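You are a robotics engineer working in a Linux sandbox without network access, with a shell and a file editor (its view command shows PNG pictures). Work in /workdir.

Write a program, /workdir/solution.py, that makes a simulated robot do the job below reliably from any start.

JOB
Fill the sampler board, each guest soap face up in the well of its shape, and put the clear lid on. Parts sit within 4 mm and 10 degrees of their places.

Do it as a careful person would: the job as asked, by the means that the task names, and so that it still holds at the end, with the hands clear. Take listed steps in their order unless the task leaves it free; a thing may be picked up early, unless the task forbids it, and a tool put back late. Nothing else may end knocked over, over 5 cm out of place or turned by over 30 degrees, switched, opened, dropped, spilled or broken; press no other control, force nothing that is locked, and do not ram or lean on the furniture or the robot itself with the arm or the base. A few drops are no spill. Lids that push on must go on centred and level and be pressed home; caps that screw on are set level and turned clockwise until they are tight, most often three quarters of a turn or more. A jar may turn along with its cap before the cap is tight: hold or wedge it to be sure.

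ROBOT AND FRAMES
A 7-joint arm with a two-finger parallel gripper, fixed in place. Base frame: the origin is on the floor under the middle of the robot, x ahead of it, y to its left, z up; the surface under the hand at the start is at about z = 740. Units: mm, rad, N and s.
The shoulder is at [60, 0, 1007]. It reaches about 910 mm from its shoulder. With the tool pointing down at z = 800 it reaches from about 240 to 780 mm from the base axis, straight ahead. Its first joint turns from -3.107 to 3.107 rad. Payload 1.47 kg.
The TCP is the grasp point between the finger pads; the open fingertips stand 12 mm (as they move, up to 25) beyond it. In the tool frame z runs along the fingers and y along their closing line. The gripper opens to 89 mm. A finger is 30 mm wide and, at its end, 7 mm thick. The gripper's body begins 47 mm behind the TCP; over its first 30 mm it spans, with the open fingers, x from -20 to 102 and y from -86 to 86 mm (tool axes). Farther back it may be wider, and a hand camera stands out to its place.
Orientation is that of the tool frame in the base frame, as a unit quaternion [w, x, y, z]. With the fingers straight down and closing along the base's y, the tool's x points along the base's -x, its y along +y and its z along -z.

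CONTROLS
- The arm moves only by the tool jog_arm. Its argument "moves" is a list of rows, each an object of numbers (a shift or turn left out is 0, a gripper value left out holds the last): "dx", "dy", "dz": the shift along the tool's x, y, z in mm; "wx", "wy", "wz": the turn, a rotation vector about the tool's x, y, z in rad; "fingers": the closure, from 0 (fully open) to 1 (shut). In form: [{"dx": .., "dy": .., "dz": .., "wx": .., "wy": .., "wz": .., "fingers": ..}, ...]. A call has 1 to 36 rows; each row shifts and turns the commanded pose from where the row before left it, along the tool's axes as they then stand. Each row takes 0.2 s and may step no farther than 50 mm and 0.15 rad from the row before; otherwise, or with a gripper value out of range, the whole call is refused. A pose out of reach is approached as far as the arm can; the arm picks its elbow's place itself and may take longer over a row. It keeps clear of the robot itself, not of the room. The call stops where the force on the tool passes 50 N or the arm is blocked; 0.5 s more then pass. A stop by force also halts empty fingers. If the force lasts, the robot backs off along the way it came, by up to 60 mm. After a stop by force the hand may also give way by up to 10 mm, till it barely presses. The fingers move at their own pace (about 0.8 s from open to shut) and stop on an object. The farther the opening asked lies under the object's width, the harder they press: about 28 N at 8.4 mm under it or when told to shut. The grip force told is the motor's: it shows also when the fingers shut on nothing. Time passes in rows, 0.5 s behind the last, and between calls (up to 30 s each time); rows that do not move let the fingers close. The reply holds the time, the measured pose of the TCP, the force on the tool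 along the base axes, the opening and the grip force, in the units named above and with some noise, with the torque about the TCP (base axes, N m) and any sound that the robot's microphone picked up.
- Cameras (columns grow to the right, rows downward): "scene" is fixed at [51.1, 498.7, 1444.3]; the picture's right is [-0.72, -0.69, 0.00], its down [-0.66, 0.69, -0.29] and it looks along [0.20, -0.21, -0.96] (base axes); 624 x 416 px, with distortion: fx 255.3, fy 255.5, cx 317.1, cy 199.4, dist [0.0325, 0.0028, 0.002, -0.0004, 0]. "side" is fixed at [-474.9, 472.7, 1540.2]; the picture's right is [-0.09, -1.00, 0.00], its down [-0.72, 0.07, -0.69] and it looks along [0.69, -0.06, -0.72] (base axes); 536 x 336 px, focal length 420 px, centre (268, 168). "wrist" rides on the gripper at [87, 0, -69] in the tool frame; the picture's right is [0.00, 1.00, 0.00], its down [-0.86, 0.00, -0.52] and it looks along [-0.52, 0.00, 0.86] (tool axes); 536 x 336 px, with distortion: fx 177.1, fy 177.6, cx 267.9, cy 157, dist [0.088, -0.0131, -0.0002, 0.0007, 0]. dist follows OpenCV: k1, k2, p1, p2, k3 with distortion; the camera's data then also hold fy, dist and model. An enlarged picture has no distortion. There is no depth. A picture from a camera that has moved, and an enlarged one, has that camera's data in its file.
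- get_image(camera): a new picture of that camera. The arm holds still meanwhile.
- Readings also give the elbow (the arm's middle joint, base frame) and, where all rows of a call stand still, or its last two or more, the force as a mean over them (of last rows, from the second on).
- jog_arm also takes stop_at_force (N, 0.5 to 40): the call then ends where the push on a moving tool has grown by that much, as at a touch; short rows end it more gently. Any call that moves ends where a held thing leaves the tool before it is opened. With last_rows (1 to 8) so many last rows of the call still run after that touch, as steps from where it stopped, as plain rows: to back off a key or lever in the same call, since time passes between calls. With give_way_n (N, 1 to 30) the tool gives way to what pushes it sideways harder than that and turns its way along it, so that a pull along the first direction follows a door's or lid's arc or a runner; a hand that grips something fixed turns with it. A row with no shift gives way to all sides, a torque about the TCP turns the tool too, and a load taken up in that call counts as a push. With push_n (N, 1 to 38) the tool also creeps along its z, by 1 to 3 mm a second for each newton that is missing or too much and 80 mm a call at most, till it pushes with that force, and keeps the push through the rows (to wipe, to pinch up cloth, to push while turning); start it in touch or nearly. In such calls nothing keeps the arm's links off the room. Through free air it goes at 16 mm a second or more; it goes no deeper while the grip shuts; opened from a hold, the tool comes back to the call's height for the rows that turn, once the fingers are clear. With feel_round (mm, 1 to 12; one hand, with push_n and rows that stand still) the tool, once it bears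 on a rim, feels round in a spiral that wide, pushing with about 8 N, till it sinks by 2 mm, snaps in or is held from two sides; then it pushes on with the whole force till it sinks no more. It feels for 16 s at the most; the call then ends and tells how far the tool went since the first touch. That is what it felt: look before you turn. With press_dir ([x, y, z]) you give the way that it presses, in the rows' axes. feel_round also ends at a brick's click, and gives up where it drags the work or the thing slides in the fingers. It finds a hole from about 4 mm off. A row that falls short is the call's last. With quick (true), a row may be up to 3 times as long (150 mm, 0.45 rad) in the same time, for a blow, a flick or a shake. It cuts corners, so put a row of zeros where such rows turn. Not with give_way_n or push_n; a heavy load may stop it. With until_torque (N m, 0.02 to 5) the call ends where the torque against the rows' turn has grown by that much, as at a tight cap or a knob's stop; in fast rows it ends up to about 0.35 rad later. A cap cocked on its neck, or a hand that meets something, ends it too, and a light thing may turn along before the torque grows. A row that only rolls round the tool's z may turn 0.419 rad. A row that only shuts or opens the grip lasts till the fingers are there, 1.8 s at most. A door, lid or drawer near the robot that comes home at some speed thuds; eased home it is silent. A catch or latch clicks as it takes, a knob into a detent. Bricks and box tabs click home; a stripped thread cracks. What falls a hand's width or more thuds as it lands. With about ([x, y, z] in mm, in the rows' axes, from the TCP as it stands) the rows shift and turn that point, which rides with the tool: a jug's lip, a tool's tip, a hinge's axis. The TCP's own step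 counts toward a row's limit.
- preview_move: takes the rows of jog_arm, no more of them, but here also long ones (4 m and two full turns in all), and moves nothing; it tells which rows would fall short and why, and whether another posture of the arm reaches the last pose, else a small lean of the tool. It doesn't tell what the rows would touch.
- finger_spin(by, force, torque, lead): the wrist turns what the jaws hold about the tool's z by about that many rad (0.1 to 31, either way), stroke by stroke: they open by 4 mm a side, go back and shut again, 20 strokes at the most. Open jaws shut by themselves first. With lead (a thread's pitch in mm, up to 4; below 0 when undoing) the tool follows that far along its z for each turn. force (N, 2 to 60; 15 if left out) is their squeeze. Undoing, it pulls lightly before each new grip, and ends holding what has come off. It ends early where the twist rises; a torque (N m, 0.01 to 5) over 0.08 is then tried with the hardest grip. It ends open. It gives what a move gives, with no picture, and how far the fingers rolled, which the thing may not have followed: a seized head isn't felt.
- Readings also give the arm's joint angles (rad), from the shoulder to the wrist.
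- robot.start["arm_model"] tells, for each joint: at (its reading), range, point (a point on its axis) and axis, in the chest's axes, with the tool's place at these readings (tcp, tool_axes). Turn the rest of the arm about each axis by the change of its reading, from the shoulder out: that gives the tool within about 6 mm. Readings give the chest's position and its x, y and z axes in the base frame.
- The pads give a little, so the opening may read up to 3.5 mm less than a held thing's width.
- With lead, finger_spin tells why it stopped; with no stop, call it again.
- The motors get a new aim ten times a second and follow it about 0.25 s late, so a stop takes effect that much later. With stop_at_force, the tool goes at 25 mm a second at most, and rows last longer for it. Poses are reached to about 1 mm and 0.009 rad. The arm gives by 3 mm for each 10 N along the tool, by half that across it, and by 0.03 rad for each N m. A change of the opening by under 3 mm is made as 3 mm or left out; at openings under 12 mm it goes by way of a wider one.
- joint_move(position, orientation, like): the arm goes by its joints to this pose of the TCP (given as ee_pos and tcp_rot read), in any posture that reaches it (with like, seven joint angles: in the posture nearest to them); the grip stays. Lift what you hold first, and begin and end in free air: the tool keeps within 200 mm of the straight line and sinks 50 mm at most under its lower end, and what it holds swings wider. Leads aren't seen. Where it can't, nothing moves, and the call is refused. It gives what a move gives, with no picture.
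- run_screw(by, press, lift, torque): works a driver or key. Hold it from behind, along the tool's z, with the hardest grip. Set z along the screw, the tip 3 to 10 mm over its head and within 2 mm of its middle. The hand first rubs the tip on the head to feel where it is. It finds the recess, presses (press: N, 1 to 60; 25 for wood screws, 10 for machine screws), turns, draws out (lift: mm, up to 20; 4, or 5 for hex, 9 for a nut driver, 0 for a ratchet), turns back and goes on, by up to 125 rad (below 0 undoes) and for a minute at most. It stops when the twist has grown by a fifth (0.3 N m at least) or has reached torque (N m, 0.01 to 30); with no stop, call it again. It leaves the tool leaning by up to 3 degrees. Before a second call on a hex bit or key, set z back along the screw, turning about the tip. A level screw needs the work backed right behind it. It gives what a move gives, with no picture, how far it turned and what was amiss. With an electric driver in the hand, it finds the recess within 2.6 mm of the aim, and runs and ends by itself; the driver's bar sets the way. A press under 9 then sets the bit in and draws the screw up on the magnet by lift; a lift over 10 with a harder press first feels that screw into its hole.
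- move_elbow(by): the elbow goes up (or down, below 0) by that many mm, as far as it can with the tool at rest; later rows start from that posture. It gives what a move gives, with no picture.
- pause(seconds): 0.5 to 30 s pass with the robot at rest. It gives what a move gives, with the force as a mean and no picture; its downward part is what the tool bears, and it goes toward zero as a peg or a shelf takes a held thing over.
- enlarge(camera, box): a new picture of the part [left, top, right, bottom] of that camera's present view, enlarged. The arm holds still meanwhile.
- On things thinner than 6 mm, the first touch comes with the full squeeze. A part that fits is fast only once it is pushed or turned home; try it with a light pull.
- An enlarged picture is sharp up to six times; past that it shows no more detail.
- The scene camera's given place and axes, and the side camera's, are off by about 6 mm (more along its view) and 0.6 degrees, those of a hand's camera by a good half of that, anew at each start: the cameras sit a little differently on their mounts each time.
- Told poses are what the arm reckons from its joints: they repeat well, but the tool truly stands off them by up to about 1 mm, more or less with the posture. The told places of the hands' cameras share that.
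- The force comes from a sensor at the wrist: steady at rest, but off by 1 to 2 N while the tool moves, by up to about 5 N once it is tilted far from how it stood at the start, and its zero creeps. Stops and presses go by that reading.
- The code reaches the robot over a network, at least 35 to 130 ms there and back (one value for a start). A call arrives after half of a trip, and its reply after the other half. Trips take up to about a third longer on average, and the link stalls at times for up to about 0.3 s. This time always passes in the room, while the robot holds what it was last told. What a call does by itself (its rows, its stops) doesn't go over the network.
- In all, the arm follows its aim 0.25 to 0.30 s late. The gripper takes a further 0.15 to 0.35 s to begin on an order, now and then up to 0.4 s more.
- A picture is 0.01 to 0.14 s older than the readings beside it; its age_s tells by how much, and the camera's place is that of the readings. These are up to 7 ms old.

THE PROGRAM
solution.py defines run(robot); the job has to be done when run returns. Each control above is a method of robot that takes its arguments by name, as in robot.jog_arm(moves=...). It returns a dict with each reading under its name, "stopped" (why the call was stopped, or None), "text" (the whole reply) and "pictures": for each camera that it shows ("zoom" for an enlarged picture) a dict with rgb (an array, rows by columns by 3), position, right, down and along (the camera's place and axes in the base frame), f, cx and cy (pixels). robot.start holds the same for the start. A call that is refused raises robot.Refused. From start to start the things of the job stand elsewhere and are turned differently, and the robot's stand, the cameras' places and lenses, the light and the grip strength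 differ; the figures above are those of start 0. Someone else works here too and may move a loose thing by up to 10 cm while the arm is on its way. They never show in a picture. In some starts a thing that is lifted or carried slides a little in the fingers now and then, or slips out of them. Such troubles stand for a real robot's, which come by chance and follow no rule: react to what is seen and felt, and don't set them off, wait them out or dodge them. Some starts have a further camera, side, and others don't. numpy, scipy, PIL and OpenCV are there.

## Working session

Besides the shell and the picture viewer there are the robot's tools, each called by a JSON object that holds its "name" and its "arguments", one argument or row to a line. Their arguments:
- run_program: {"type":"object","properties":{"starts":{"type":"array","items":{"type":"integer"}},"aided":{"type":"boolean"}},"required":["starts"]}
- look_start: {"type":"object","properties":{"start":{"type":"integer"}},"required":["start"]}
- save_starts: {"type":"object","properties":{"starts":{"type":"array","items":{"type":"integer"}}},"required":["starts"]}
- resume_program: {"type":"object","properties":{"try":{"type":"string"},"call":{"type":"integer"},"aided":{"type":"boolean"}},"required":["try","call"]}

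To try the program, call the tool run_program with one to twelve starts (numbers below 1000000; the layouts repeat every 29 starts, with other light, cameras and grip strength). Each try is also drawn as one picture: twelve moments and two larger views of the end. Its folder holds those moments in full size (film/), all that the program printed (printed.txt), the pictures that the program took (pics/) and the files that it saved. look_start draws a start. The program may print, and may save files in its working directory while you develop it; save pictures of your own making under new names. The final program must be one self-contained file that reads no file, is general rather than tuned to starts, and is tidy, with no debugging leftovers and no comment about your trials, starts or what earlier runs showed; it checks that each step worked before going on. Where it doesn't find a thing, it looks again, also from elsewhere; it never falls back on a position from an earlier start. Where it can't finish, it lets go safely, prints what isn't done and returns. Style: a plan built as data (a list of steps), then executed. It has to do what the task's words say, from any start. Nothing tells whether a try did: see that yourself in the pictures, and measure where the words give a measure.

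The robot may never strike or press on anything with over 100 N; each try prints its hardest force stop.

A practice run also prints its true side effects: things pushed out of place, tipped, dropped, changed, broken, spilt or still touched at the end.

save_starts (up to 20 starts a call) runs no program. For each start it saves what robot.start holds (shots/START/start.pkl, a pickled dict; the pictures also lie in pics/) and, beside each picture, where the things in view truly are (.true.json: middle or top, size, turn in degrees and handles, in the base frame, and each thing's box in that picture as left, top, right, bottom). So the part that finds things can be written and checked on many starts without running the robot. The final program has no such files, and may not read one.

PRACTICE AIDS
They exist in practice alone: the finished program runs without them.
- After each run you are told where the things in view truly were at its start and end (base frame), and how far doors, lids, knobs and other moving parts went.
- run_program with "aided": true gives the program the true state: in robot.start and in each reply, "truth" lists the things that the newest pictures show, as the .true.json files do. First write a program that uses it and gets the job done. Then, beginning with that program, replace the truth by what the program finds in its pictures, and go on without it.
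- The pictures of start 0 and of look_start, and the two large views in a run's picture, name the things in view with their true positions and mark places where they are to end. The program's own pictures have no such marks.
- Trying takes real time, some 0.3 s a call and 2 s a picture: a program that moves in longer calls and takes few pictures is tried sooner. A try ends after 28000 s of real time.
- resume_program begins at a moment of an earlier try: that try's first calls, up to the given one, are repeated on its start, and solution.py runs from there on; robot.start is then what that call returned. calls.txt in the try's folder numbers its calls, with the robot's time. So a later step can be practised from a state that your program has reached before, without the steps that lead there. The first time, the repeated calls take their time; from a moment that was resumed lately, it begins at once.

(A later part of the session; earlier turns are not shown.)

{"name": "run_program", "arguments": {
  "starts": [11,20,28,19,1,2,7,17],
  "aided": true
}}

```text
start 11: the program ran to its end; ended at 484 s after 300 calls; force stops 0; side effects: none; picture: runs/015_start11/film.png
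truly, at the start (base frame, mm): sampler board middle [484.0, 577.0, 750.0], turned 171.0 degrees; heart guest soap middle [123.0, 451.0, 752.0], turned -18.0 degrees; star guest soap middle [595.0, 397.0, 752.0], turned -119.0 degrees; hexagon guest soap middle [216.0, 591.0, 752.0], turned 44.0 degrees; oval guest soap middle [3.0, 601.0, 752.0], turned 51.0 degrees; moon guest soap middle [349.0, 411.0, 752.0], turned -121.0 degrees; clover guest soap middle [114.0, 607.0, 752.0], turned -20.0 degrees; drop guest soap middle [229.0, 506.0, 752.0], turned -55.0 degrees; square guest soap middle [40.0, 539.0, 752.0], turned -158.0 degrees; triangle guest soap middle [161.0, 714.0, 752.0], turned 144.0 degrees; diamond guest soap middle [244.0, 725.0, 752.0], turned -27.0 degrees; clear sampler lid middle [673.0, 187.0, 771.0], turned -89.0 degrees
truly, at the end (base frame, mm): sampler board middle [484.0, 578.0, 750.0], turned 171.0 degrees; heart guest soap middle [591.0, 531.0, 762.0], turned 171.0 degrees; star guest soap middle [537.0, 538.0, 762.0], turned -117.0 degrees; hexagon guest soap middle [479.0, 549.0, 762.0], turned 51.0 degrees; oval guest soap middle [423.0, 558.0, 762.0], turned -9.0 degrees; moon guest soap middle [368.0, 567.0, 762.0], turned 171.0 degrees; clover guest soap middle [601.0, 589.0, 762.0], turned -99.0 degrees; drop guest soap middle [545.0, 597.0, 762.0], turned 169.0 degrees; square guest soap middle [489.0, 607.0, 762.0], turned -99.0 degrees; triangle guest soap middle [432.0, 612.0, 762.0], turned 170.0 degrees; diamond guest soap middle [377.0, 626.0, 762.0], turned -9.0 degrees; clear sampler lid middle [484.0, 578.0, 780.0], turned -10.0 degrees
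0.96 n 376 [ 0.92  0.25 -0.02  0.1  -0.13  1.16]
   [248] fit measure_again  q 1.00 n 280 [-0.77  0.45 -0.1  -0.05 -0.1  -2.17]
   [248] pick ('lid', array([672.9 , 187.2 , 739.94]), 'tilt 0.08 width 27.8 opening 27.6 roll -0.21 twist 0.21', array([-0.35, -0.19,  0.33,  2.12, -2.27,  0.85])) 
   [248] STRESS: dropping the lid at row 8
put the lid on: the lid slipped out of the fingers
   [255] fit find_lid       q 0.45 n 442 [-2.01 -0.04  0.12  0.33  0.3  -1.13]
   [261] fit_fallen_lid q 0.84 n 1276 [593.76 362.18 752.21] yaw 127 tilt 4 (3.9 s)
   [261] best_move cost 1.1 direct 
   [263] fit measure_again  q 0.93 n 375 [-0.19 -0.09 -0.8   0.16 -0.17 -5.97]
   [266] fit measure_again  q 0.87 n 282 [ 0.28 -0.54 -0.28  0.06 -0.22 -0.19]
   [266] pick ('lid', array([593.76, 362.18, 752.21]), 'tilt 0.14 width 27.8 opening 27.6 roll -0.11 twist 0.43', array([-0.95,  0.12,  0.59, -0.32,  2.87, -1.53])) 
   [266] STRESS: dropping the lid at row 9
put the lid on: the lid slipped out of the fingers
   [273] fit find_lid       q 0.32 n 434 [-2.43  1.23  0.    0.08  0.13 -2.3 ]
   [279] fit_fallen_lid q 1.00 n 1239 [483.8  576.24 755.95] yaw 171 tilt 5 (3.6 s)
   [279] best_move cost 1.2 direct 
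   [281] fit measure_again  q 0.89 n 376 [ 0.05  1.33 -0.17  0.06  0.09  0.55]
   [284] fit measure_again  q 0.99 n 283 [-0.55 -1.6  -0.08  0.01  0.03  1.06]
   [284] pick ('lid', array([483.8 , 576.24, 755.95]), 'tilt 0.16 width 27.8 opening 27.6 roll 0.32 twist 0.48', array([-2.18, -0.09,  0.58, -1.46, -3.04, -5.46])) 
   [287] fit_held_lid q 1.00 n 264 [ 0.31  0.02  0.01 -0.18  0.76  0.02] 
   [288] fit see_board      q 0.98 n 218 [-0.72  0.86 -0.17  0.09  0.01  4.98]
   [288] misfit 2.21 [ 1.35  0.07 59.04  4.33 -1.22 -6.75]
   [291] fit_held_lid q 0.97 n 264 [-0.06  0.   -0.06  0.36  0.03  0.28] 
   [291] fit glimpse_board  q 0.83 n 102 [-0.21 -0.03  0.07  0.1   0.15  0.09]
   [291] misfit 1.20 [ 0.06 -0.94 14.56 -3.16  2.33  1.55]
   [294] fit_held_lid q 1.00 n 264 [-0.06  0.02  0.07 -0.5  -0.15  0.07] 
   [294] fit glimpse_board  q 0.87 n  99 [ 0.07 -0.01 -0.29  0.03 -0.06  0.02]
   [294] misfit 0.94 [-0.32  0.55 14.04 -3.07  1.62  1.84]
   [295] stop: stopped in row 13: the force on the tool changed by as much as was asked; the commanded po [0.7, -0.3, -0.2] 27.6
   [295] short [-0.28 -0.17  1.26  0.94  0.46 -3.88]
done: put the lid on
   [300] fit check_lid      q 1.00 n 292 [ 0.23 -0.02  0.74  0.37  0.97 -5.15]
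done: check the lid
calls 300 pics 136 real 401 cpu 51

start 20: the program ran to its end; ended at 871 s after 464 calls; force stops 0; side effects: none; picture: runs/015_start20/film.png
truly, at the start (base frame, mm): sampler board middle [606.0, 60.0, 750.0], turned -179.0 degrees; heart guest soap middle [450.0, 226.0, 752.0], turned -71.0 degrees; star guest soap middle [551.0, -86.0, 752.0], turned -163.0 degrees; hexagon guest soap middle [409.0, 604.0, 752.0], turned -139.0 degrees; oval guest soap middle [777.0, 459.0, 752.0], turned -167.0 degrees; moon guest soap middle [369.0, -27.0, 752.0], turned -35.0 degrees; clover guest soap middle [407.0, 419.0, 752.0], turned -53.0 degrees; drop guest soap middle [359.0, 72.0, 752.0], turned -117.0 degrees; square guest soap middle [534.0, 284.0, 752.0], turned 93.0 degrees; triangle guest soap middle [529.0, 199.0, 752.0], turned 17.0 degrees; diamond guest soap middle [648.0, 227.0, 752.0], turned -8.0 degrees; clear sampler lid middle [554.0, -211.0, 771.0], turned -7.0 degrees
truly, at the end (base frame, mm): sampler board middle [607.0, 60.0, 750.0], turned -179.0 degrees; heart guest soap middle [722.0, 31.0, 762.0], turned -179.0 degrees; star guest soap middle [664.0, 29.0, 762.0], turned -180.0 degrees; hexagon guest soap middle [608.0, 31.0, 762.0], turned -119.0 degrees; oval guest soap middle [550.0, 30.0, 762.0], turned 0.0 degrees; moon guest soap middle [495.0, 30.0, 762.0], turned -180.0 degrees; clover guest soap middle [720.0, 92.0, 762.0], turned -89.0 degrees; drop guest soap middle [663.0, 90.0, 762.0], turned -180.0 degrees; square guest soap middle [607.0, 90.0, 762.0], turned 91.0 degrees; triangle guest soap middle [545.0, 92.0, 762.0], turned 60.0 degrees; diamond guest soap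 middle [492.0, 89.0, 762.0], turned 0.0 degrees; clear sampler lid middle [606.0, 60.0, 780.0], turned 1.0 degrees
0.22 -1.21  0.21 -6.2 ]
   [411] fit measure_again  q 0.89 n 245 [-2.01  0.71 -0.04 -0.56  0.09  0.25]
   [411] pick ('lid', array([ 553.59, -210.82,  738.05]), 'tilt 0.02 width 27.8 opening 27.6 roll -1.14 twist 0.25', array([ 0.8 ,  2.29, -0.45, -1.  ,  2.93,  4.63])) 
   [411] STRESS: dropping the lid at row 23
put the lid on: the lid slipped out of the fingers
   [418] fit find_lid       q 0.36 n 427 [ -1.78   1.36   0.41  -0.49   0.35 -14.07]
   [424] fit_fallen_lid q 0.90 n 1326 [598.77  21.85 765.24] yaw 157 tilt 6 (3.4 s)
   [424] best_move cost 1.0 direct 
   [426] fit measure_again  q 0.96 n 402 [ 0.27 -0.14  0.42 -0.82 -0.08  2.34]
   [429] fit measure_again  q 1.00 n 249 [ 0.16 -0.31 -0.09 -0.27  0.16  2.15]
   [429] pick ('lid', array([598.77,  21.85, 765.24]), 'tilt 0.11 width 27.8 opening 27.6 roll 1.22 twist 0.19', array([-1.35,  0.55, -0.13, -2.38, -0.89, -0.08])) 
   [429] STRESS: dropping the lid at row 4
put the lid on: the lid slipped out of the fingers
   [436] fit find_lid       q 0.35 n 404 [  2.32  -1.53   0.01   0.02  -0.01 -11.77]
   [442] fit_fallen_lid q 0.94 n 1326 [596.86   9.84 755.06] yaw 169 tilt 16 (3.6 s)
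   [442] best_move cost 1.7 direct 
   [444] fit measure_again  q 0.90 n 376 [-0.76  0.43 -0.06 -1.    0.24 -3.63]
   [447] fit measure_again  q 0.91 n 258 [-0.82  0.31  0.12 -0.59  0.16  0.01]
   [447] pick ('lid', array([596.86,   9.84, 755.06]), 'tilt 0.20 width 27.8 opening 27.6 roll -1.43 twist 0.12', array([ 1.04,  0.48, -0.1 ,  2.31,  2.66,  2.82])) 
   [450] fit_held_lid q 0.94 n 268 [-3.84  0.03  3.97 -0.49  6.78 63.39] 
   [451] fit see_board      q 0.97 n 220 [ 0.35  0.22 -0.09  0.14  0.03  0.12]
   [451] misfit 14.21 [ -0.09  -3.26  57.92   9.91   3.83 -66.73]
   [454] fit_held_lid q 0.95 n 272 [ 0.04  0.04  0.05  0.05 -0.05 -0.08] 
   [455] fit see_board      q 0.94 n 215 [-0.07 -0.23 -0.11  0.1   0.    0.32]
   [455] misfit 1.18 [ 0.1   0.8  62.01  1.09  0.73  2.28]
   [458] fit_held_lid q 1.00 n 272 [ 0.04  0.01 -0.01 -0.04  0.2   0.86] 
   [458] fit glimpse_board  q 0.87 n  93 [-0.05  0.03 -0.01  0.12 -0.01 -0.2 ]
   [458] misfit 0.27 [-0.04  0.07 14.25  0.95  1.16  1.12]
   [459] stop: stopped in row 13: the force on the tool changed by as much as was asked; the commanded po [-0.5, 0.6, -1.5] 27.6
   [459] short [-0.07 -0.25  1.54  3.54  4.94  4.16]
done: put the lid on
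   [464] fit check_lid      q 0.95 n 414 [-0.45 -0.26  0.14  7.85 -4.15  2.35]
done: check the lid
calls 464 pics 199 real 760 cpu 147

start 28: the program ran to its end; ended at 743 s after 387 calls; force stops 0; side effects: none; picture: runs/015_start28/film.png
truly, at the start (base frame, mm): sampler board middle [433.0, 201.0, 750.0], turned -166.0 degrees; heart guest soap middle [609.0, 397.0, 752.0], turned -14.0 degrees; star guest soap middle [699.0, 8.0, 752.0], turned -49.0 degrees; hexagon guest soap middle [427.0, 543.0, 752.0], turned 97.0 degrees; oval guest soap middle [656.0, 599.0, 752.0], turned 74.0 degrees; moon guest soap middle [390.0, 5.0, 752.0], turned 9.0 degrees; clover guest soap middle [402.0, 611.0, 752.0], turned -77.0 degrees; drop guest soap middle [575.0, 10.0, 752.0], turned 133.0 degrees; square guest soap middle [469.0, 372.0, 752.0], turned 147.0 degrees; triangle guest soap middle [417.0, 442.0, 752.0], turned -44.0 degrees; diamond guest soap middle [646.0, 107.0, 752.0], turned -123.0 degrees; clear sampler lid middle [464.0, -187.0, 771.0], turned -142.0 degrees
truly, at the end (base frame, mm): sampler board middle [432.0, 200.0, 750.0], turned -166.0 degrees; heart guest soap middle [550.0, 199.0, 762.0], turned -166.0 degrees; star guest soap middle [495.0, 186.0, 762.0], turned -22.0 degrees; hexagon guest soap middle [439.0, 172.0, 762.0], turned 73.0 degrees; oval guest soap middle [384.0, 159.0, 762.0], turned -166.0 degrees; moon guest soap middle [329.0, 146.0, 762.0], turned -166.0 degrees; clover guest soap middle [535.0, 256.0, 762.0], turned -76.0 degrees; drop guest soap middle [481.0, 242.0, 762.0], turned -166.0 degrees; square guest soap middle [424.0, 230.0, 762.0], turned 104.0 degrees; triangle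 guest soap middle [373.0, 219.0, 762.0], turned -46.0 degrees; diamond guest soap middle [314.0, 203.0, 762.0], turned 14.0 degrees; clear sampler lid middle [432.0, 201.0, 780.0], turned 13.0 degrees
7]
   [342] fit shows_seated   q 0.95 n 122 [-0.66  0.29 -0.01 -0.14 -1.08  5.53]
   [342] fit shows_seated   q 0.91 n  75 [ 0.46 -0.51  0.1   0.69  0.62  1.11]
   [342] fit shows_seated   q 1.00 n  93 [ 0.36  0.4  -0.17  0.02  0.27 -4.95]
done: check the wells
   [345] fit find_lid       q 0.96 n 439 [ 0.4   0.62 -0.28  0.48 -0.67  5.94]
   [345] best_move cost 0.3 direct 
   [347] fit measure_again  q 0.99 n 395 [-0.51  0.13  0.55  0.25 -0.41 -1.72]
   [350] fit measure_again  q 0.95 n 291 [-1.31 -0.32 -0.11  0.16 -0.42 -0.96]
   [350] pick ('lid', array([ 464.19, -187.28,  740.2 ]), 'tilt 0.00 width 27.8 opening 27.6 roll -0.44 twist 0.12', array([-0.07,  0.26,  0.28,  3.39,  1.81,  0.23])) 
   [350] STRESS: dropping the lid at row 23
put the lid on: the lid slipped out of the fingers
   [357] fit find_lid       q 0.37 n 442 [ 0.14  0.83  0.01 -0.16  0.12 16.81]
   [363] fit_fallen_lid q 0.99 n 1326 [429.57 211.4  756.19] yaw 13 tilt 5 (3.5 s)
   [363] best_move cost 0.8 direct 
   [365] fit measure_again  q 0.89 n 393 [-0.16 -0.07 -0.28  0.62 -0.01  3.65]
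   [368] fit measure_again  q 0.88 n 289 [-0.44 -0.6   0.03  0.24 -0.23  1.05]
   [368] pick ('lid', array([429.57, 211.4 , 756.19]), 'tilt 0.09 width 27.8 opening 27.6 roll 1.10 twist 0.23', array([-0.22,  0.11, -0.71, -1.21, -0.34, -5.61])) 
   [371] fit_held_lid q 0.96 n 211 [ 0.13  0.03 -0.11 -0.84  1.35 -0.37] 
   [372] fit see_board      q 0.92 n 208 [-1.37 -0.21 -0.06  0.02 -0.    1.84]
   [372] misfit 1.63 [ 1.08 -0.21 58.75  3.69 -2.21 -3.79]
   [375] fit_held_lid q 0.96 n 211 [-0.04  0.02 -0.01  0.52 -0.76  0.09] 
   [375] fit glimpse_board  q 0.63 n  89 [ 0.06  0.02  0.08  0.05 -0.06 -0.07]
   [375] misfit 1.40 [-0.62 -0.41 14.24 -2.63  2.62  4.71]
   [378] fit_held_lid q 0.98 n 211 [0.04 0.01 0.03 0.25 0.04 0.7 ] 
   [378] fit glimpse_board  q 0.66 n  91 [-0.07 -0.02  0.03  0.01  0.06 -0.01]
   [378] misfit 1.38 [ 0.15  0.54 14.61 -2.94  2.41 -4.88]
   [381] fit_held_lid q 0.99 n 211 [-0.02  0.03 -0.04 -0.32  0.11 -0.59] 
   [381] fit glimpse_board  q 0.63 n  91 [ 0.15 -0.01 -0.06  0.01 -0.16 -0.19]
   [381] misfit 1.00 [-0.21 -0.02 14.89  3.66 -3.51  5.19]
   [382] stop: stopped in row 12: the force on the tool changed by as much as was asked; the commanded po [-0.8, 0.0, -2.2] 27.6
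   [382] short [-0.25 -0.03  1.88  3.04  0.4  -0.9 ]
done: put the lid on
   [387] fit check_lid      q 0.99 n 414 [ 0.14  0.    0.02  7.25 -2.75 -1.86]
done: check the lid
calls 387 pics 161 real 684 cpu 127

start 19: the program ran to its end; ended at 983 s after 508 calls; force stops 0; side effects: none; picture: runs/015_start19/film.png
truly, at the start (base frame, mm): sampler board middle [245.0, 523.0, 750.0], turned -44.0 degrees; heart guest soap middle [158.0, 710.0, 752.0], turned -128.0 degrees; star guest soap middle [381.0, 618.0, 752.0], turned -95.0 degrees; hexagon guest soap middle [83.0, 480.0, 752.0], turned -135.0 degrees; oval guest soap middle [51.0, 797.0, 752.0], turned -126.0 degrees; moon guest soap middle [291.0, 203.0, 752.0], turned 45.0 degrees; clover guest soap middle [123.0, 334.0, 752.0], turned -150.0 degrees; drop guest soap middle [424.0, 344.0, 752.0], turned 4.0 degrees; square guest soap middle [290.0, 725.0, 752.0], turned -101.0 degrees; triangle guest soap middle [163.0, 399.0, 752.0], turned -22.0 degrees; diamond guest soap middle [229.0, 770.0, 752.0], turned -103.0 degrees; clear sampler lid middle [532.0, 235.0, 771.0], turned 42.0 degrees
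truly, at the end (base frame, mm): sampler board middle [245.0, 523.0, 750.0], turned -44.0 degrees; heart guest soap middle [183.0, 623.0, 762.0], turned -44.0 degrees; star guest soap middle [226.0, 584.0, 762.0], turned -116.0 degrees; hexagon guest soap middle [266.0, 546.0, 762.0], turned -164.0 degrees; oval guest soap middle [306.0, 506.0, 762.0], turned 136.0 degrees; moon guest soap middle [347.0, 465.0, 762.0], turned -44.0 degrees; clover guest soap middle [142.0, 582.0, 762.0], turned -132.0 degrees; drop guest soap middle [183.0, 542.0, 762.0], turned -44.0 degrees; square guest soap middle [224.0, 502.0, 762.0], turned -45.0 degrees; triangle guest soap middle [268.0, 466.0, 762.0], turned -45.0 degrees; diamond guest soap middle [305.0, 422.0, 762.0], turned -45.0 degrees; clear sampler lid middle [245.0, 524.0, 780.0], turned 136.0 degrees
 -0.1  -0.5   0.3  -1.96]
   [469] fit shows_seated   q 1.00 n  79 [ 0.3   0.33 -0.13  0.02  0.25 -1.14]
   [469] fit shows_seated   q 0.97 n  79 [-0.06 -0.86 -0.08  1.07 -0.47  2.81]
   [469] fit shows_seated   q 0.99 n  81 [ 0.48  0.46 -0.17 -0.2  -0.05  1.14]
   [469] fit shows_seated   q 0.98 n  83 [ 0.4   0.41 -0.15 -0.13  0.63 13.02]
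   [469] fit shows_seated   q 1.00 n 111 [-0.86  0.09  0.    0.02 -0.97 -5.04]
   [469] fit shows_seated   q 1.00 n  91 [-0.17 -0.15  0.05  0.16 -0.33 -3.58]
   [469] fit shows_seated   q 1.00 n  97 [-0.36 -0.    0.09  0.07 -0.27 -8.16]
   [469] fit shows_seated   q 1.00 n  88 [-0.    0.88 -0.23 -0.33 -0.28  5.87]
done: check the wells
   [472] fit find_lid       q 1.00 n 442 [ 0.22 -0.96  0.09 -0.53 -0.2  -1.35]
   [472] best_move cost 0.3 direct 
   [474] fit measure_again  q 1.00 n 402 [ 0.27 -0.29 -0.14  0.24 -0.01 -1.12]
   [477] fit measure_again  q 1.00 n 244 [-0.34 -0.04 -0.03 -0.08 -0.03  0.09]
   [477] pick ('lid', array([530.93, 236.38, 740.35]), 'tilt 0.00 width 27.8 opening 27.8 roll -1.28 twist 0.05', array([ 0.73,  0.51, -0.13, -2.15, -1.14,  4.14])) 
   [477] STRESS: dropping the lid at row 12
put the lid on: the lid slipped out of the fingers
   [484] fit find_lid       q 0.37 n 442 [-3.56  3.88  0.07 -0.05  0.04 -3.47]
   [490] fit_fallen_lid q 0.86 n 1292 [316.92 436.46 762.94] yaw 110 tilt 9 (3.5 s)
   [490] best_move cost 0.6 direct 
   [492] fit measure_again  q 0.97 n 402 [ 0.16 -0.73 -0.12  0.28 -0.15 -4.94]
   [495] fit measure_again  q 0.99 n 247 [ 0.28 -0.13 -0.25 -0.1  -0.18  0.22]
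   [495] pick ('lid', array([316.92, 436.46, 762.94]), 'tilt 0.15 width 27.8 opening 27.8 roll -0.57 twist 0.32', array([-0.22,  1.32,  0.26, -0.29, -0.49, -0.68])) 
   [498] fit_held_lid q 0.83 n 245 [-0.07 -0.73  0.05 -3.68  0.04 -1.95] 
   [499] fit see_board      q 0.91 n 232 [ 0.44  0.37 -0.11  0.   -0.03 -1.26]
   [499] misfit 1.83 [-0.86  1.5  59.18  0.17 -0.95 -0.92]
   [502] fit_held_lid q 0.87 n 244 [ 0.12 -0.1  -0.08  0.06  0.03  1.1 ] 
   [502] fit glimpse_board  q 0.42 n 108 [-0.19 -0.02  0.06  0.13  0.19  0.45]
   [502] misfit 0.88 [-0.5  -0.16 14.84  0.05 -0.66 -2.12]
   [503] stop: stopped in row 13: the force on the tool changed by as much as was asked; the commanded po [-0.2, -0.3, -2.0] 27.8
   [503] short [ 0.1  -0.2   1.58  4.53 -0.46  1.54]
done: put the lid on
   [508] fit check_lid      q 0.93 n 421 [ 0.2  -0.08  0.12  7.9  -2.02  2.59]
done: check the lid
calls 508 pics 204 real 825 cpu 167

start 1: the program ran to its end; ended at 601 s after 354 calls; force stops 0; side effects: none; picture: runs/015_start1/film.png
truly, at the start (base frame, mm): sampler board middle [593.0, 200.0, 750.0], turned 147.0 degrees; heart guest soap middle [386.0, 375.0, 752.0], turned -111.0 degrees; star guest soap middle [606.0, -19.0, 752.0], turned 11.0 degrees; hexagon guest soap middle [491.0, 433.0, 752.0], turned -160.0 degrees; oval guest soap middle [563.0, 570.0, 752.0], turned 83.0 degrees; moon guest soap middle [415.0, -104.0, 752.0], turned 111.0 degrees; clover guest soap middle [608.0, 380.0, 752.0], turned 1.0 degrees; drop guest soap middle [701.0, -48.0, 752.0], turned -100.0 degrees; square guest soap middle [758.0, 418.0, 752.0], turned -4.0 degrees; triangle guest soap middle [398.0, 530.0, 752.0], turned -11.0 degrees; diamond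 guest soap middle [709.0, 552.0, 752.0], turned 161.0 degrees; clear sampler lid middle [505.0, -307.0, 771.0], turned 43.0 degrees
truly, at the end (base frame, mm): sampler board middle [594.0, 201.0, 750.0], turned 147.0 degrees; heart guest soap middle [675.0, 114.0, 762.0], turned 147.0 degrees; star guest soap middle [626.0, 147.0, 762.0], turned 3.0 degrees; hexagon guest soap middle [578.0, 176.0, 762.0], turned 147.0 degrees; oval guest soap middle [530.0, 207.0, 762.0], turned 147.0 degrees; moon guest soap middle [483.0, 236.0, 762.0], turned 148.0 degrees; clover guest soap middle [706.0, 165.0, 762.0], turned 58.0 degrees; drop guest soap middle [658.0, 195.0, 762.0], turned 148.0 degrees; square guest soap middle [611.0, 226.0, 762.0], turned 57.0 degrees; triangle guest soap middle [566.0, 256.0, 762.0], turned -92.0 degrees; diamond guest soap middle [514.0, 288.0, 762.0], turned 148.0 degrees; clear sampler lid middle [594.0, 201.0, 780.0], turned 147.0 degrees
 0.14 -4.7 ]
   [315] fit shows_seated   q 0.95 n 114 [-0.71 -0.28  0.09  0.36 -1.33  1.26]
   [315] fit shows_seated   q 1.00 n  84 [ 0.61 -0.36  0.01  1.02  0.72 -0.56]
   [315] fit shows_seated   q 1.00 n  98 [ 0.5   0.03 -0.16  0.33  0.06 -3.04]
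   [315] fit shows_seated   q 1.00 n  98 [ 0.18  0.22 -0.06 -0.1   0.15 -2.09]
   [315] fit shows_seated   q 0.92 n  89 [ 0.11  0.4  -0.02 -0.42 -0.1   4.27]
   [315] fit shows_seated   q 1.00 n 119 [ 0.35  0.31 -0.07 -0.37  0.23 -0.26]
   [315] fit shows_seated   q 1.00 n  82 [ 0.18 -0.   -0.03  0.08  0.16 -0.1 ]
   [315] fit shows_seated   q 1.00 n 103 [ 0.11  0.13 -0.1  -0.   -0.62 -4.88]
done: check the wells
   [318] fit find_lid       q 0.93 n 416 [ 1.12  0.57  0.07 -0.25 -0.18 11.46]
   [318] best_move cost 0.1 direct 
   [320] fit measure_again  q 0.96 n 374 [ 0.15 -0.89  0.24  0.27 -0.01 -2.48]
   [323] fit measure_again  q 0.98 n 246 [ 0.28  0.36  0.06 -0.02  0.06 -1.65]
   [323] pick ('lid', array([ 504.86, -305.91,  740.42]), 'tilt 0.00 width 27.8 opening 27.6 roll 0.06 twist 0.62', array([-0.18,  0.22, -0.31,  2.69, -0.64, -3.37])) 
   [323] STRESS: dropping the lid at row 15
put the lid on: the lid slipped out of the fingers
   [330] fit find_lid       q 0.40 n 339 [ -2.67  -4.12   0.     0.    -0.   -16.57]
   [336] fit_fallen_lid q 0.93 n 1326 [583.12 164.42 763.29] yaw 145 tilt 15 (3.9 s)
   [336] best_move cost 1.4 direct 
   [338] fit measure_again  q 0.90 n 373 [ 0.49 -0.44  0.15 -0.62  0.5   0.14]
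   [341] fit measure_again  q 0.93 n 247 [ 0.42 -0.76 -0.19 -0.21  0.18  1.12]
   [341] pick ('lid', array([583.12, 164.42, 763.29]), 'tilt 0.27 width 27.8 opening 27.6 roll 1.10 twist 0.17', array([-0.26,  0.47,  0.05, -1.1 ,  1.18, -3.15])) 
   [344] fit_held_lid q 0.93 n 253 [ -0.57  -0.01   0.23   0.08 -17.87   0.64] 
   [345] fit see_board      q 1.00 n 212 [-0.1  -0.16 -0.14  0.04 -0.08 -0.69]
   [345] misfit 0.92 [ -0.27  -0.65  58.63 -18.92  12.77   1.37]
   [348] fit_held_lid q 0.98 n 255 [ 0.03 -0.    0.01  0.15 -0.31  0.06] 
   [348] fit glimpse_board  q 0.94 n  99 [ 0.06  0.03  0.03  0.05 -0.11 -0.03]
   [348] misfit 0.79 [ 0.06  0.55 15.09  2.45  0.01  1.45]
   [349] stop: stopped in row 14: the force on the tool changed by as much as was asked; the commanded po [-0.7, -0.4, -2.6] 27.6
   [349] short [0.18 0.37 2.01 2.71 2.4  3.57]
done: put the lid on
   [354] fit check_lid      q 0.91 n 408 [-0.2   0.29 -0.01  7.32 -5.97  3.95]
done: check the lid
calls 354 pics 148 real 527 cpu 68

start 2: the program ran to its end; ended at 527 s after 314 calls; force stops 0; side effects: none; picture: runs/015_start2/film.png
truly, at the start (base frame, mm): sampler board middle [418.0, 223.0, 750.0], turned 2.0 degrees; heart guest soap middle [469.0, 679.0, 752.0], turned -36.0 degrees; star guest soap middle [424.0, 96.0, 752.0], turned -66.0 degrees; hexagon guest soap middle [340.0, 452.0, 752.0], turned -17.0 degrees; oval guest soap middle [545.0, 397.0, 752.0], turned -113.0 degrees; moon guest soap middle [666.0, 59.0, 752.0], turned 139.0 degrees; clover guest soap middle [353.0, 637.0, 752.0], turned -104.0 degrees; drop guest soap middle [578.0, 75.0, 752.0], turned -62.0 degrees; square guest soap middle [461.0, 482.0, 752.0], turned -101.0 degrees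; triangle guest soap middle [300.0, 366.0, 752.0], turned 43.0 degrees; diamond guest soap middle [557.0, 489.0, 752.0], turned -19.0 degrees; clear sampler lid middle [544.0, -174.0, 771.0], turned -45.0 degrees
truly, at the end (base frame, mm): sampler board middle [418.0, 223.0, 750.0], turned 2.0 degrees; heart guest soap middle [304.0, 247.0, 762.0], turned 3.0 degrees; star guest soap middle [362.0, 250.0, 762.0], turned -73.0 degrees; hexagon guest soap middle [417.0, 253.0, 762.0], turned -58.0 degrees; oval guest soap middle [474.0, 256.0, 762.0], turned 2.0 degrees; moon guest soap middle [530.0, 258.0, 762.0], turned 2.0 degrees; clover guest soap middle [306.0, 188.0, 762.0], turned -88.0 degrees; drop guest soap middle [363.0, 191.0, 762.0], turned 3.0 degrees; square guest soap middle [420.0, 192.0, 762.0], turned -178.0 degrees; triangle guest soap middle [476.0, 200.0, 762.0], turned 2.0 degrees; diamond guest soap middle [534.0, 198.0, 762.0], turned 3.0 degrees; clear sampler lid middle [418.0, 223.0, 780.0], turned 2.0 degrees
 -0.06  0.05  0.34  0.51 -6.57]
   [281] fit shows_seated   q 0.98 n 100 [  0.37  -0.25  -0.03   0.21  -0.03 -45.04]
   [281] fit shows_seated   q 0.94 n  80 [-0.36 -0.4   0.06  0.26 -0.33 -3.37]
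   [281] fit shows_seated   q 1.00 n  76 [ 1.04 -0.24 -0.26  0.79  0.2  -0.57]
   [281] fit shows_seated   q 0.97 n 113 [ 0.37  0.22 -0.16  0.47  0.29 -5.09]
   [281] fit shows_seated   q 0.97 n  87 [ 0.23  0.11 -0.14  0.25 -0.25 -7.67]
   [281] fit shows_seated   q 1.00 n 111 [ 0.14  0.14 -0.03 -0.01  0.23  0.83]
   [281] fit shows_seated   q 0.98 n 119 [ 0.24 -0.41  0.04  1.   -0.05 10.69]
   [281] fit shows_seated   q 0.99 n  97 [ 0.56 -0.08 -0.09  0.67  0.55 -8.59]
   [281] fit shows_seated   q 0.82 n  89 [ 0.02  0.2  -0.09  0.27  0.26  2.25]
done: check the wells
   [284] fit find_lid       q 0.96 n 426 [-0.14 -0.04 -0.03  0.69 -0.4   9.75]
   [284] best_move cost 0.4 direct 
   [286] fit measure_again  q 0.87 n 399 [ 0.46  0.21  0.22  0.47 -0.54  0.03]
   [289] fit measure_again  q 0.99 n 239 [-1.06  0.92  0.01  0.14 -0.1  -0.1 ]
   [289] pick ('lid', array([ 542.25, -172.4 ,  740.6 ]), 'tilt 0.00 width 27.8 opening 27.5 roll 1.06 twist 0.17', array([ 0.02, -0.53, -0.25, -2.42,  0.6 ,  1.71])) 
   [289] STRESS: dropping the lid at row 7
put the lid on: the lid slipped out of the fingers
   [296] fit find_lid       q 0.95 n 418 [-1.26  0.4  -0.31  0.66 -0.41 15.83]
   [296] best_move cost 0.4 direct 
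   [298] fit measure_again  q 0.88 n 401 [ 0.07  0.8   0.33  0.54 -0.31 -1.35]
   [301] fit measure_again  q 0.87 n 240 [-1.34  0.25  0.15  0.16 -0.07 -0.61]
   [301] pick ('lid', array([490.74,   0.92, 740.32]), 'tilt 0.00 width 27.8 opening 27.5 roll 1.03 twist 0.31', array([-0.95, -0.88,  0.01,  3.43,  0.81,  1.4 ])) 
   [304] fit_held_lid q 0.94 n 238 [-0.25  0.05 -0.11  0.45 -0.26 -3.36] 
   [305] fit see_board      q 0.96 n 232 [-0.    0.13 -0.26  0.17 -0.   -1.98]
   [305] misfit 1.19 [ 0.03  0.89 59.51  2.41 -3.61  1.83]
   [308] fit_held_lid q 0.88 n 239 [ 0.2   0.05 -0.05  0.9   0.1  -0.59] 
   [308] fit glimpse_board  q 0.71 n 106 [ 0.12 -0.1  -0.02  0.09 -0.1  -0.39]
   [308] misfit 0.62 [-0.22  0.01 14.25  4.75  6.94  2.89]
   [309] stop: stopped in row 13: the force on the tool changed by as much as was asked; the commanded po [-0.3, -0.1, -2.2] 27.5
   [309] short [-0.16 -0.01  1.76 -0.71  2.77  3.39]
done: put the lid on
   [314] fit check_lid      q 0.97 n 412 [0.09 0.6  0.32 7.14 0.73 1.79]
done: check the lid
calls 314 pics 131 real 462 cpu 63

start 7: the program ran to its end; ended at 786 s after 433 calls; force stops 0; side effects: none; picture: runs/015_start7/film.png
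truly, at the start (base frame, mm): sampler board middle [643.0, 48.0, 750.0], turned 1.0 degrees; heart guest soap middle [374.0, 397.0, 752.0], turned -65.0 degrees; star guest soap middle [310.0, 73.0, 752.0], turned -159.0 degrees; hexagon guest soap middle [697.0, 165.0, 752.0], turned -79.0 degrees; oval guest soap middle [674.0, 443.0, 752.0], turned 147.0 degrees; moon guest soap middle [328.0, 180.0, 752.0], turned -168.0 degrees; clover guest soap middle [485.0, 163.0, 752.0], turned 19.0 degrees; drop guest soap middle [362.0, 245.0, 752.0], turned 110.0 degrees; square guest soap middle [521.0, 539.0, 752.0], turned -57.0 degrees; triangle guest soap middle [338.0, 493.0, 752.0], turned -51.0 degrees; diamond guest soap middle [424.0, 561.0, 752.0], turned -85.0 degrees; clear sampler lid middle [475.0, -273.0, 771.0], turned 19.0 degrees
truly, at the end (base frame, mm): sampler board middle [644.0, 48.0, 750.0], turned 1.0 degrees; heart guest soap middle [529.0, 74.0, 762.0], turned 1.0 degrees; star guest soap middle [587.0, 75.0, 762.0], turned -143.0 degrees; hexagon guest soap middle [643.0, 78.0, 762.0], turned 122.0 degrees; oval guest soap middle [700.0, 80.0, 762.0], turned -179.0 degrees; moon guest soap middle [757.0, 80.0, 762.0], turned 1.0 degrees; clover guest soap middle [530.0, 14.0, 762.0], turned 92.0 degrees; drop guest soap middle [587.0, 17.0, 762.0], turned 2.0 degrees; square guest soap middle [644.0, 18.0, 762.0], turned -89.0 degrees; triangle guest soap middle [706.0, 17.0, 762.0], turned -119.0 degrees; diamond guest soap middle [759.0, 20.0, 762.0], turned -179.0 degrees; clear sampler lid middle [644.0, 47.0, 780.0], turned -179.0 degrees
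0.01 -0.01  0.43 -0.27 -7.35]
   [386] fit shows_seated   q 1.00 n  98 [-0.25 -0.01  0.03  0.09 -0.29 -0.1 ]
   [386] fit shows_seated   q 1.00 n  88 [-0.48  0.66 -0.21 -0.08 -0.24 -4.24]
done: check the wells
   [389] fit find_lid       q 0.85 n 442 [  1.37  -0.87  -0.05   0.08  -0.22 -10.68]
   [389] best_move cost 0.4 direct 
   [391] fit measure_again  q 0.98 n 396 [-0.1   0.05  0.22  0.13 -0.06 -3.15]
   [394] fit measure_again  q 1.00 n 226 [-1.41 -0.1  -0.2  -0.07  0.02 -0.94]
   [394] pick ('lid', array([ 474.09, -272.28,  741.29]), 'tilt 0.00 width 27.8 opening 27.6 roll -0.74 twist 0.23', array([ 0.63,  0.16,  0.41, -0.04,  2.65, -2.31])) 
   [394] STRESS: dropping the lid at row 24
put the lid on: the lid slipped out of the fingers
   [401] fit find_lid       q 0.50 n 442 [-2.26  4.87  0.09 -0.3   0.03 20.83]
   [405] untwist twist 0.15 roll -0.02 
   [409] fit_fallen_lid q 0.96 n 1301 [639.89  47.53 757.06] yaw 2 tilt 2 (3.8 s)
   [409] best_move cost 0.8 direct 
   [411] fit measure_again  q 0.91 n 396 [-0.    0.48 -0.19 -0.09 -0.29  2.26]
   [414] fit measure_again  q 0.94 n 232 [-0.05 -0.44  0.13 -0.08  0.03  1.54]
   [414] pick ('lid', array([639.89,  47.53, 757.06]), 'tilt 0.04 width 27.8 opening 27.9 roll 1.39 twist 0.29', array([-0.83, -0.2 ,  1.5 ,  5.57, -2.18, -4.4 ])) 
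   [417] fit_held_lid q 0.88 n 227 [-0.26  0.03 -0.03 -0.96 -5.42  2.25] 
   [418] fit see_board      q 0.94 n 234 [ 0.05 -0.12 -0.06  0.05  0.    0.32]
   [418] misfit 1.32 [-1.09 -0.11 59.65  0.64 -2.67  2.34]
   [421] fit_held_lid q 0.98 n 229 [ 0.17  0.03 -0.05 -0.18 -0.23 -0.49] 
   [421] fit glimpse_board  q 0.69 n 108 [-0.25 -0.08  0.    0.06  0.18 -0.28]
   [421] misfit 1.36 [ 0.48 -0.13 14.21 -6.71  1.53 -5.8 ]
   [424] fit_held_lid q 1.00 n 229 [-0.07 -0.    0.14  0.97  0.21  1.6 ] 
   [424] fit glimpse_board  q 0.69 n 110 [ 0.06  0.07  0.02  0.08 -0.01  0.02]
   [424] misfit 1.14 [ 0.08  0.9  14.55  0.42 -2.59  1.42]
   [427] fit_held_lid q 0.96 n 226 [ 0.02  0.03 -0.07 -0.18 -0.32 -2.26] 
   [427] fit glimpse_board  q 0.70 n 111 [ 0.11 -0.03 -0.06  0.02 -0.1  -0.2 ]
   [427] misfit 0.78 [ 0.07 -0.26 14.76  5.86  5.08  3.06]
   [428] stop: stopped in row 13: the force on the tool changed by as much as was asked; the commanded po [-0.5, -0.1, -2.2] 27.9
   [428] short [ 0.24 -0.37  1.85  4.81  1.05  3.6 ]
done: put the lid on
   [433] fit check_lid      q 0.98 n 409 [-0.19 -0.65  0.26  6.31 -3.69  2.87]
done: check the lid
calls 433 pics 178 real 687 cpu 106

start 17: the program ran to its end; ended at 665 s after 385 calls; force stops 0; side effects: none; picture: runs/015_start17/film.png
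truly, at the start (base frame, mm): sampler board middle [530.0, 157.0, 750.0], turned -89.0 degrees; heart guest soap middle [391.0, 450.0, 752.0], turned -32.0 degrees; star guest soap middle [700.0, 45.0, 752.0], turned -19.0 degrees; hexagon guest soap middle [388.0, 253.0, 752.0], turned 76.0 degrees; oval guest soap middle [646.0, 289.0, 752.0], turned 29.0 degrees; moon guest soap middle [376.0, 74.0, 752.0], turned -167.0 degrees; clover guest soap middle [407.0, 530.0, 752.0], turned -48.0 degrees; drop guest soap middle [396.0, -10.0, 752.0], turned 54.0 degrees; square guest soap middle [511.0, 391.0, 752.0], turned -130.0 degrees; triangle guest soap middle [602.0, 623.0, 752.0], turned -16.0 degrees; diamond guest soap middle [655.0, 169.0, 752.0], turned -54.0 degrees; clear sampler lid middle [634.0, -213.0, 771.0], turned -164.0 degrees
truly, at the end (base frame, mm): sampler board middle [530.0, 157.0, 750.0], turned -89.0 degrees; heart guest soap middle [559.0, 272.0, 762.0], turned -94.0 degrees; star guest soap middle [559.0, 217.0, 762.0], turned -17.0 degrees; hexagon guest soap middle [560.0, 158.0, 762.0], turned -29.0 degrees; oval guest soap middle [561.0, 101.0, 762.0], turned 91.0 degrees; moon guest soap middle [561.0, 45.0, 762.0], turned -90.0 degrees; clover guest soap middle [499.0, 271.0, 762.0], turned -179.0 degrees; drop guest soap middle [499.0, 214.0, 762.0], turned -89.0 degrees; square guest soap middle [499.0, 157.0, 762.0], turned 179.0 degrees; triangle guest soap middle [498.0, 104.0, 762.0], turned 29.0 degrees; diamond guest soap middle [500.0, 44.0, 762.0], turned -90.0 degrees; clear sampler lid middle [530.0, 158.0, 780.0], turned -89.0 degrees
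easure_again  q 1.00 n 389 [-0.28  0.03  0.61  0.1  -0.15 -2.3 ]
   [334] fit measure_again  q 1.00 n 255 [ 0.05  0.14 -0.09 -0.08  0.05 -2.51]
   [334] pick ('lid', array([ 634.28, -214.23,  741.05]), 'tilt 0.00 width 27.8 opening 27.7 roll -0.55 twist 0.81', array([-0.58, -0.15, -0.22, -2.92,  1.66,  4.31])) 
   [334] STRESS: dropping the lid at row 10
put the lid on: the lid slipped out of the fingers
   [341] fit find_lid       q 0.36 n 441 [ 1.13 -2.55  0.01  0.06  0.01 13.12]
   [345] untwist twist 0.16 roll 0.02 
   [349] fit_fallen_lid q 0.95 n 1326 [562.57  69.84 759.31] yaw 63 tilt 15 (3.3 s)
   [349] best_move cost 1.0 direct 
   [351] fit measure_again  q 0.96 n 375 [ 0.56  0.21 -0.25  0.05 -0.6  -1.97]
   [354] fit measure_again  q 1.00 n 288 [-0.01  0.08 -0.1  -0.25 -0.46 -0.9 ]
   [354] pick ('lid', array([562.57,  69.84, 759.31]), 'tilt 0.11 width 27.8 opening 28.0 roll -0.47 twist 0.16', array([-1.71, -0.15,  0.12,  0.98, -4.85,  4.58])) 
   [355] stop: stopped in row 4: the held thing left the tool; the commanded pose is now the measured one [-0.6, -0.3, -0.4] 0.0
   [355] short [  31.46  -60.31   14.12   46.61  168.94 -322.01]
put the lid on: the lid slipped out of the fingers
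   [361] fit find_lid       q 0.33 n 427 [ 0.61 -1.82 -0.    0.05  0.   20.46]
   [367] fit_fallen_lid q 0.94 n 1326 [567.31  68.61 759.19] yaw 63 tilt 15 (3.5 s)
   [367] best_move cost 1.0 direct 
   [369] fit measure_again  q 0.97 n 376 [ 0.3   0.66 -0.24  0.1  -0.45 -2.72]
   [372] fit measure_again  q 1.00 n 286 [-0.24 -0.26  0.1  -0.19 -0.36 -0.15]
   [372] pick ('lid', array([567.31,  68.61, 759.19]), 'tilt 0.11 width 27.8 opening 28.0 roll -0.46 twist 0.18', array([-0.58, -0.07,  0.22,  1.17,  0.56,  1.95])) 
   [375] fit_held_lid q 1.00 n 272 [ 0.18 -0.01 -0.02 -0.67  3.75  0.4 ] 
   [376] fit see_board      q 0.94 n 245 [ 0.09 -0.44 -0.07 -0.01 -0.09 -2.79]
   [376] misfit 0.61 [-0.37  0.04 57.85 -0.4  -0.44  1.45]
   [379] fit_held_lid q 0.99 n 272 [-0.01 -0.02  0.01 -0.05  0.08 -0.41] 
   [379] fit glimpse_board  q 0.74 n 111 [ 0.15  0.02 -0.   -0.05 -0.14 -0.13]
   [379] misfit 0.95 [ 0.46 -0.43 14.63 -0.26 -0.34  1.98]
   [380] stop: stopped in row 13: the force on the tool changed by as much as was asked; the commanded po [0.1, -0.4, -2.4] 28.0
   [380] short [ 0.05 -0.03  1.61 -0.14  0.89  1.61]
done: put the lid on
   [385] fit check_lid      q 1.00 n 413 [-0.38  0.33  0.16  1.66 -6.74  1.57]
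done: check the lid
calls 385 pics 163 real 594 cpu 111
```

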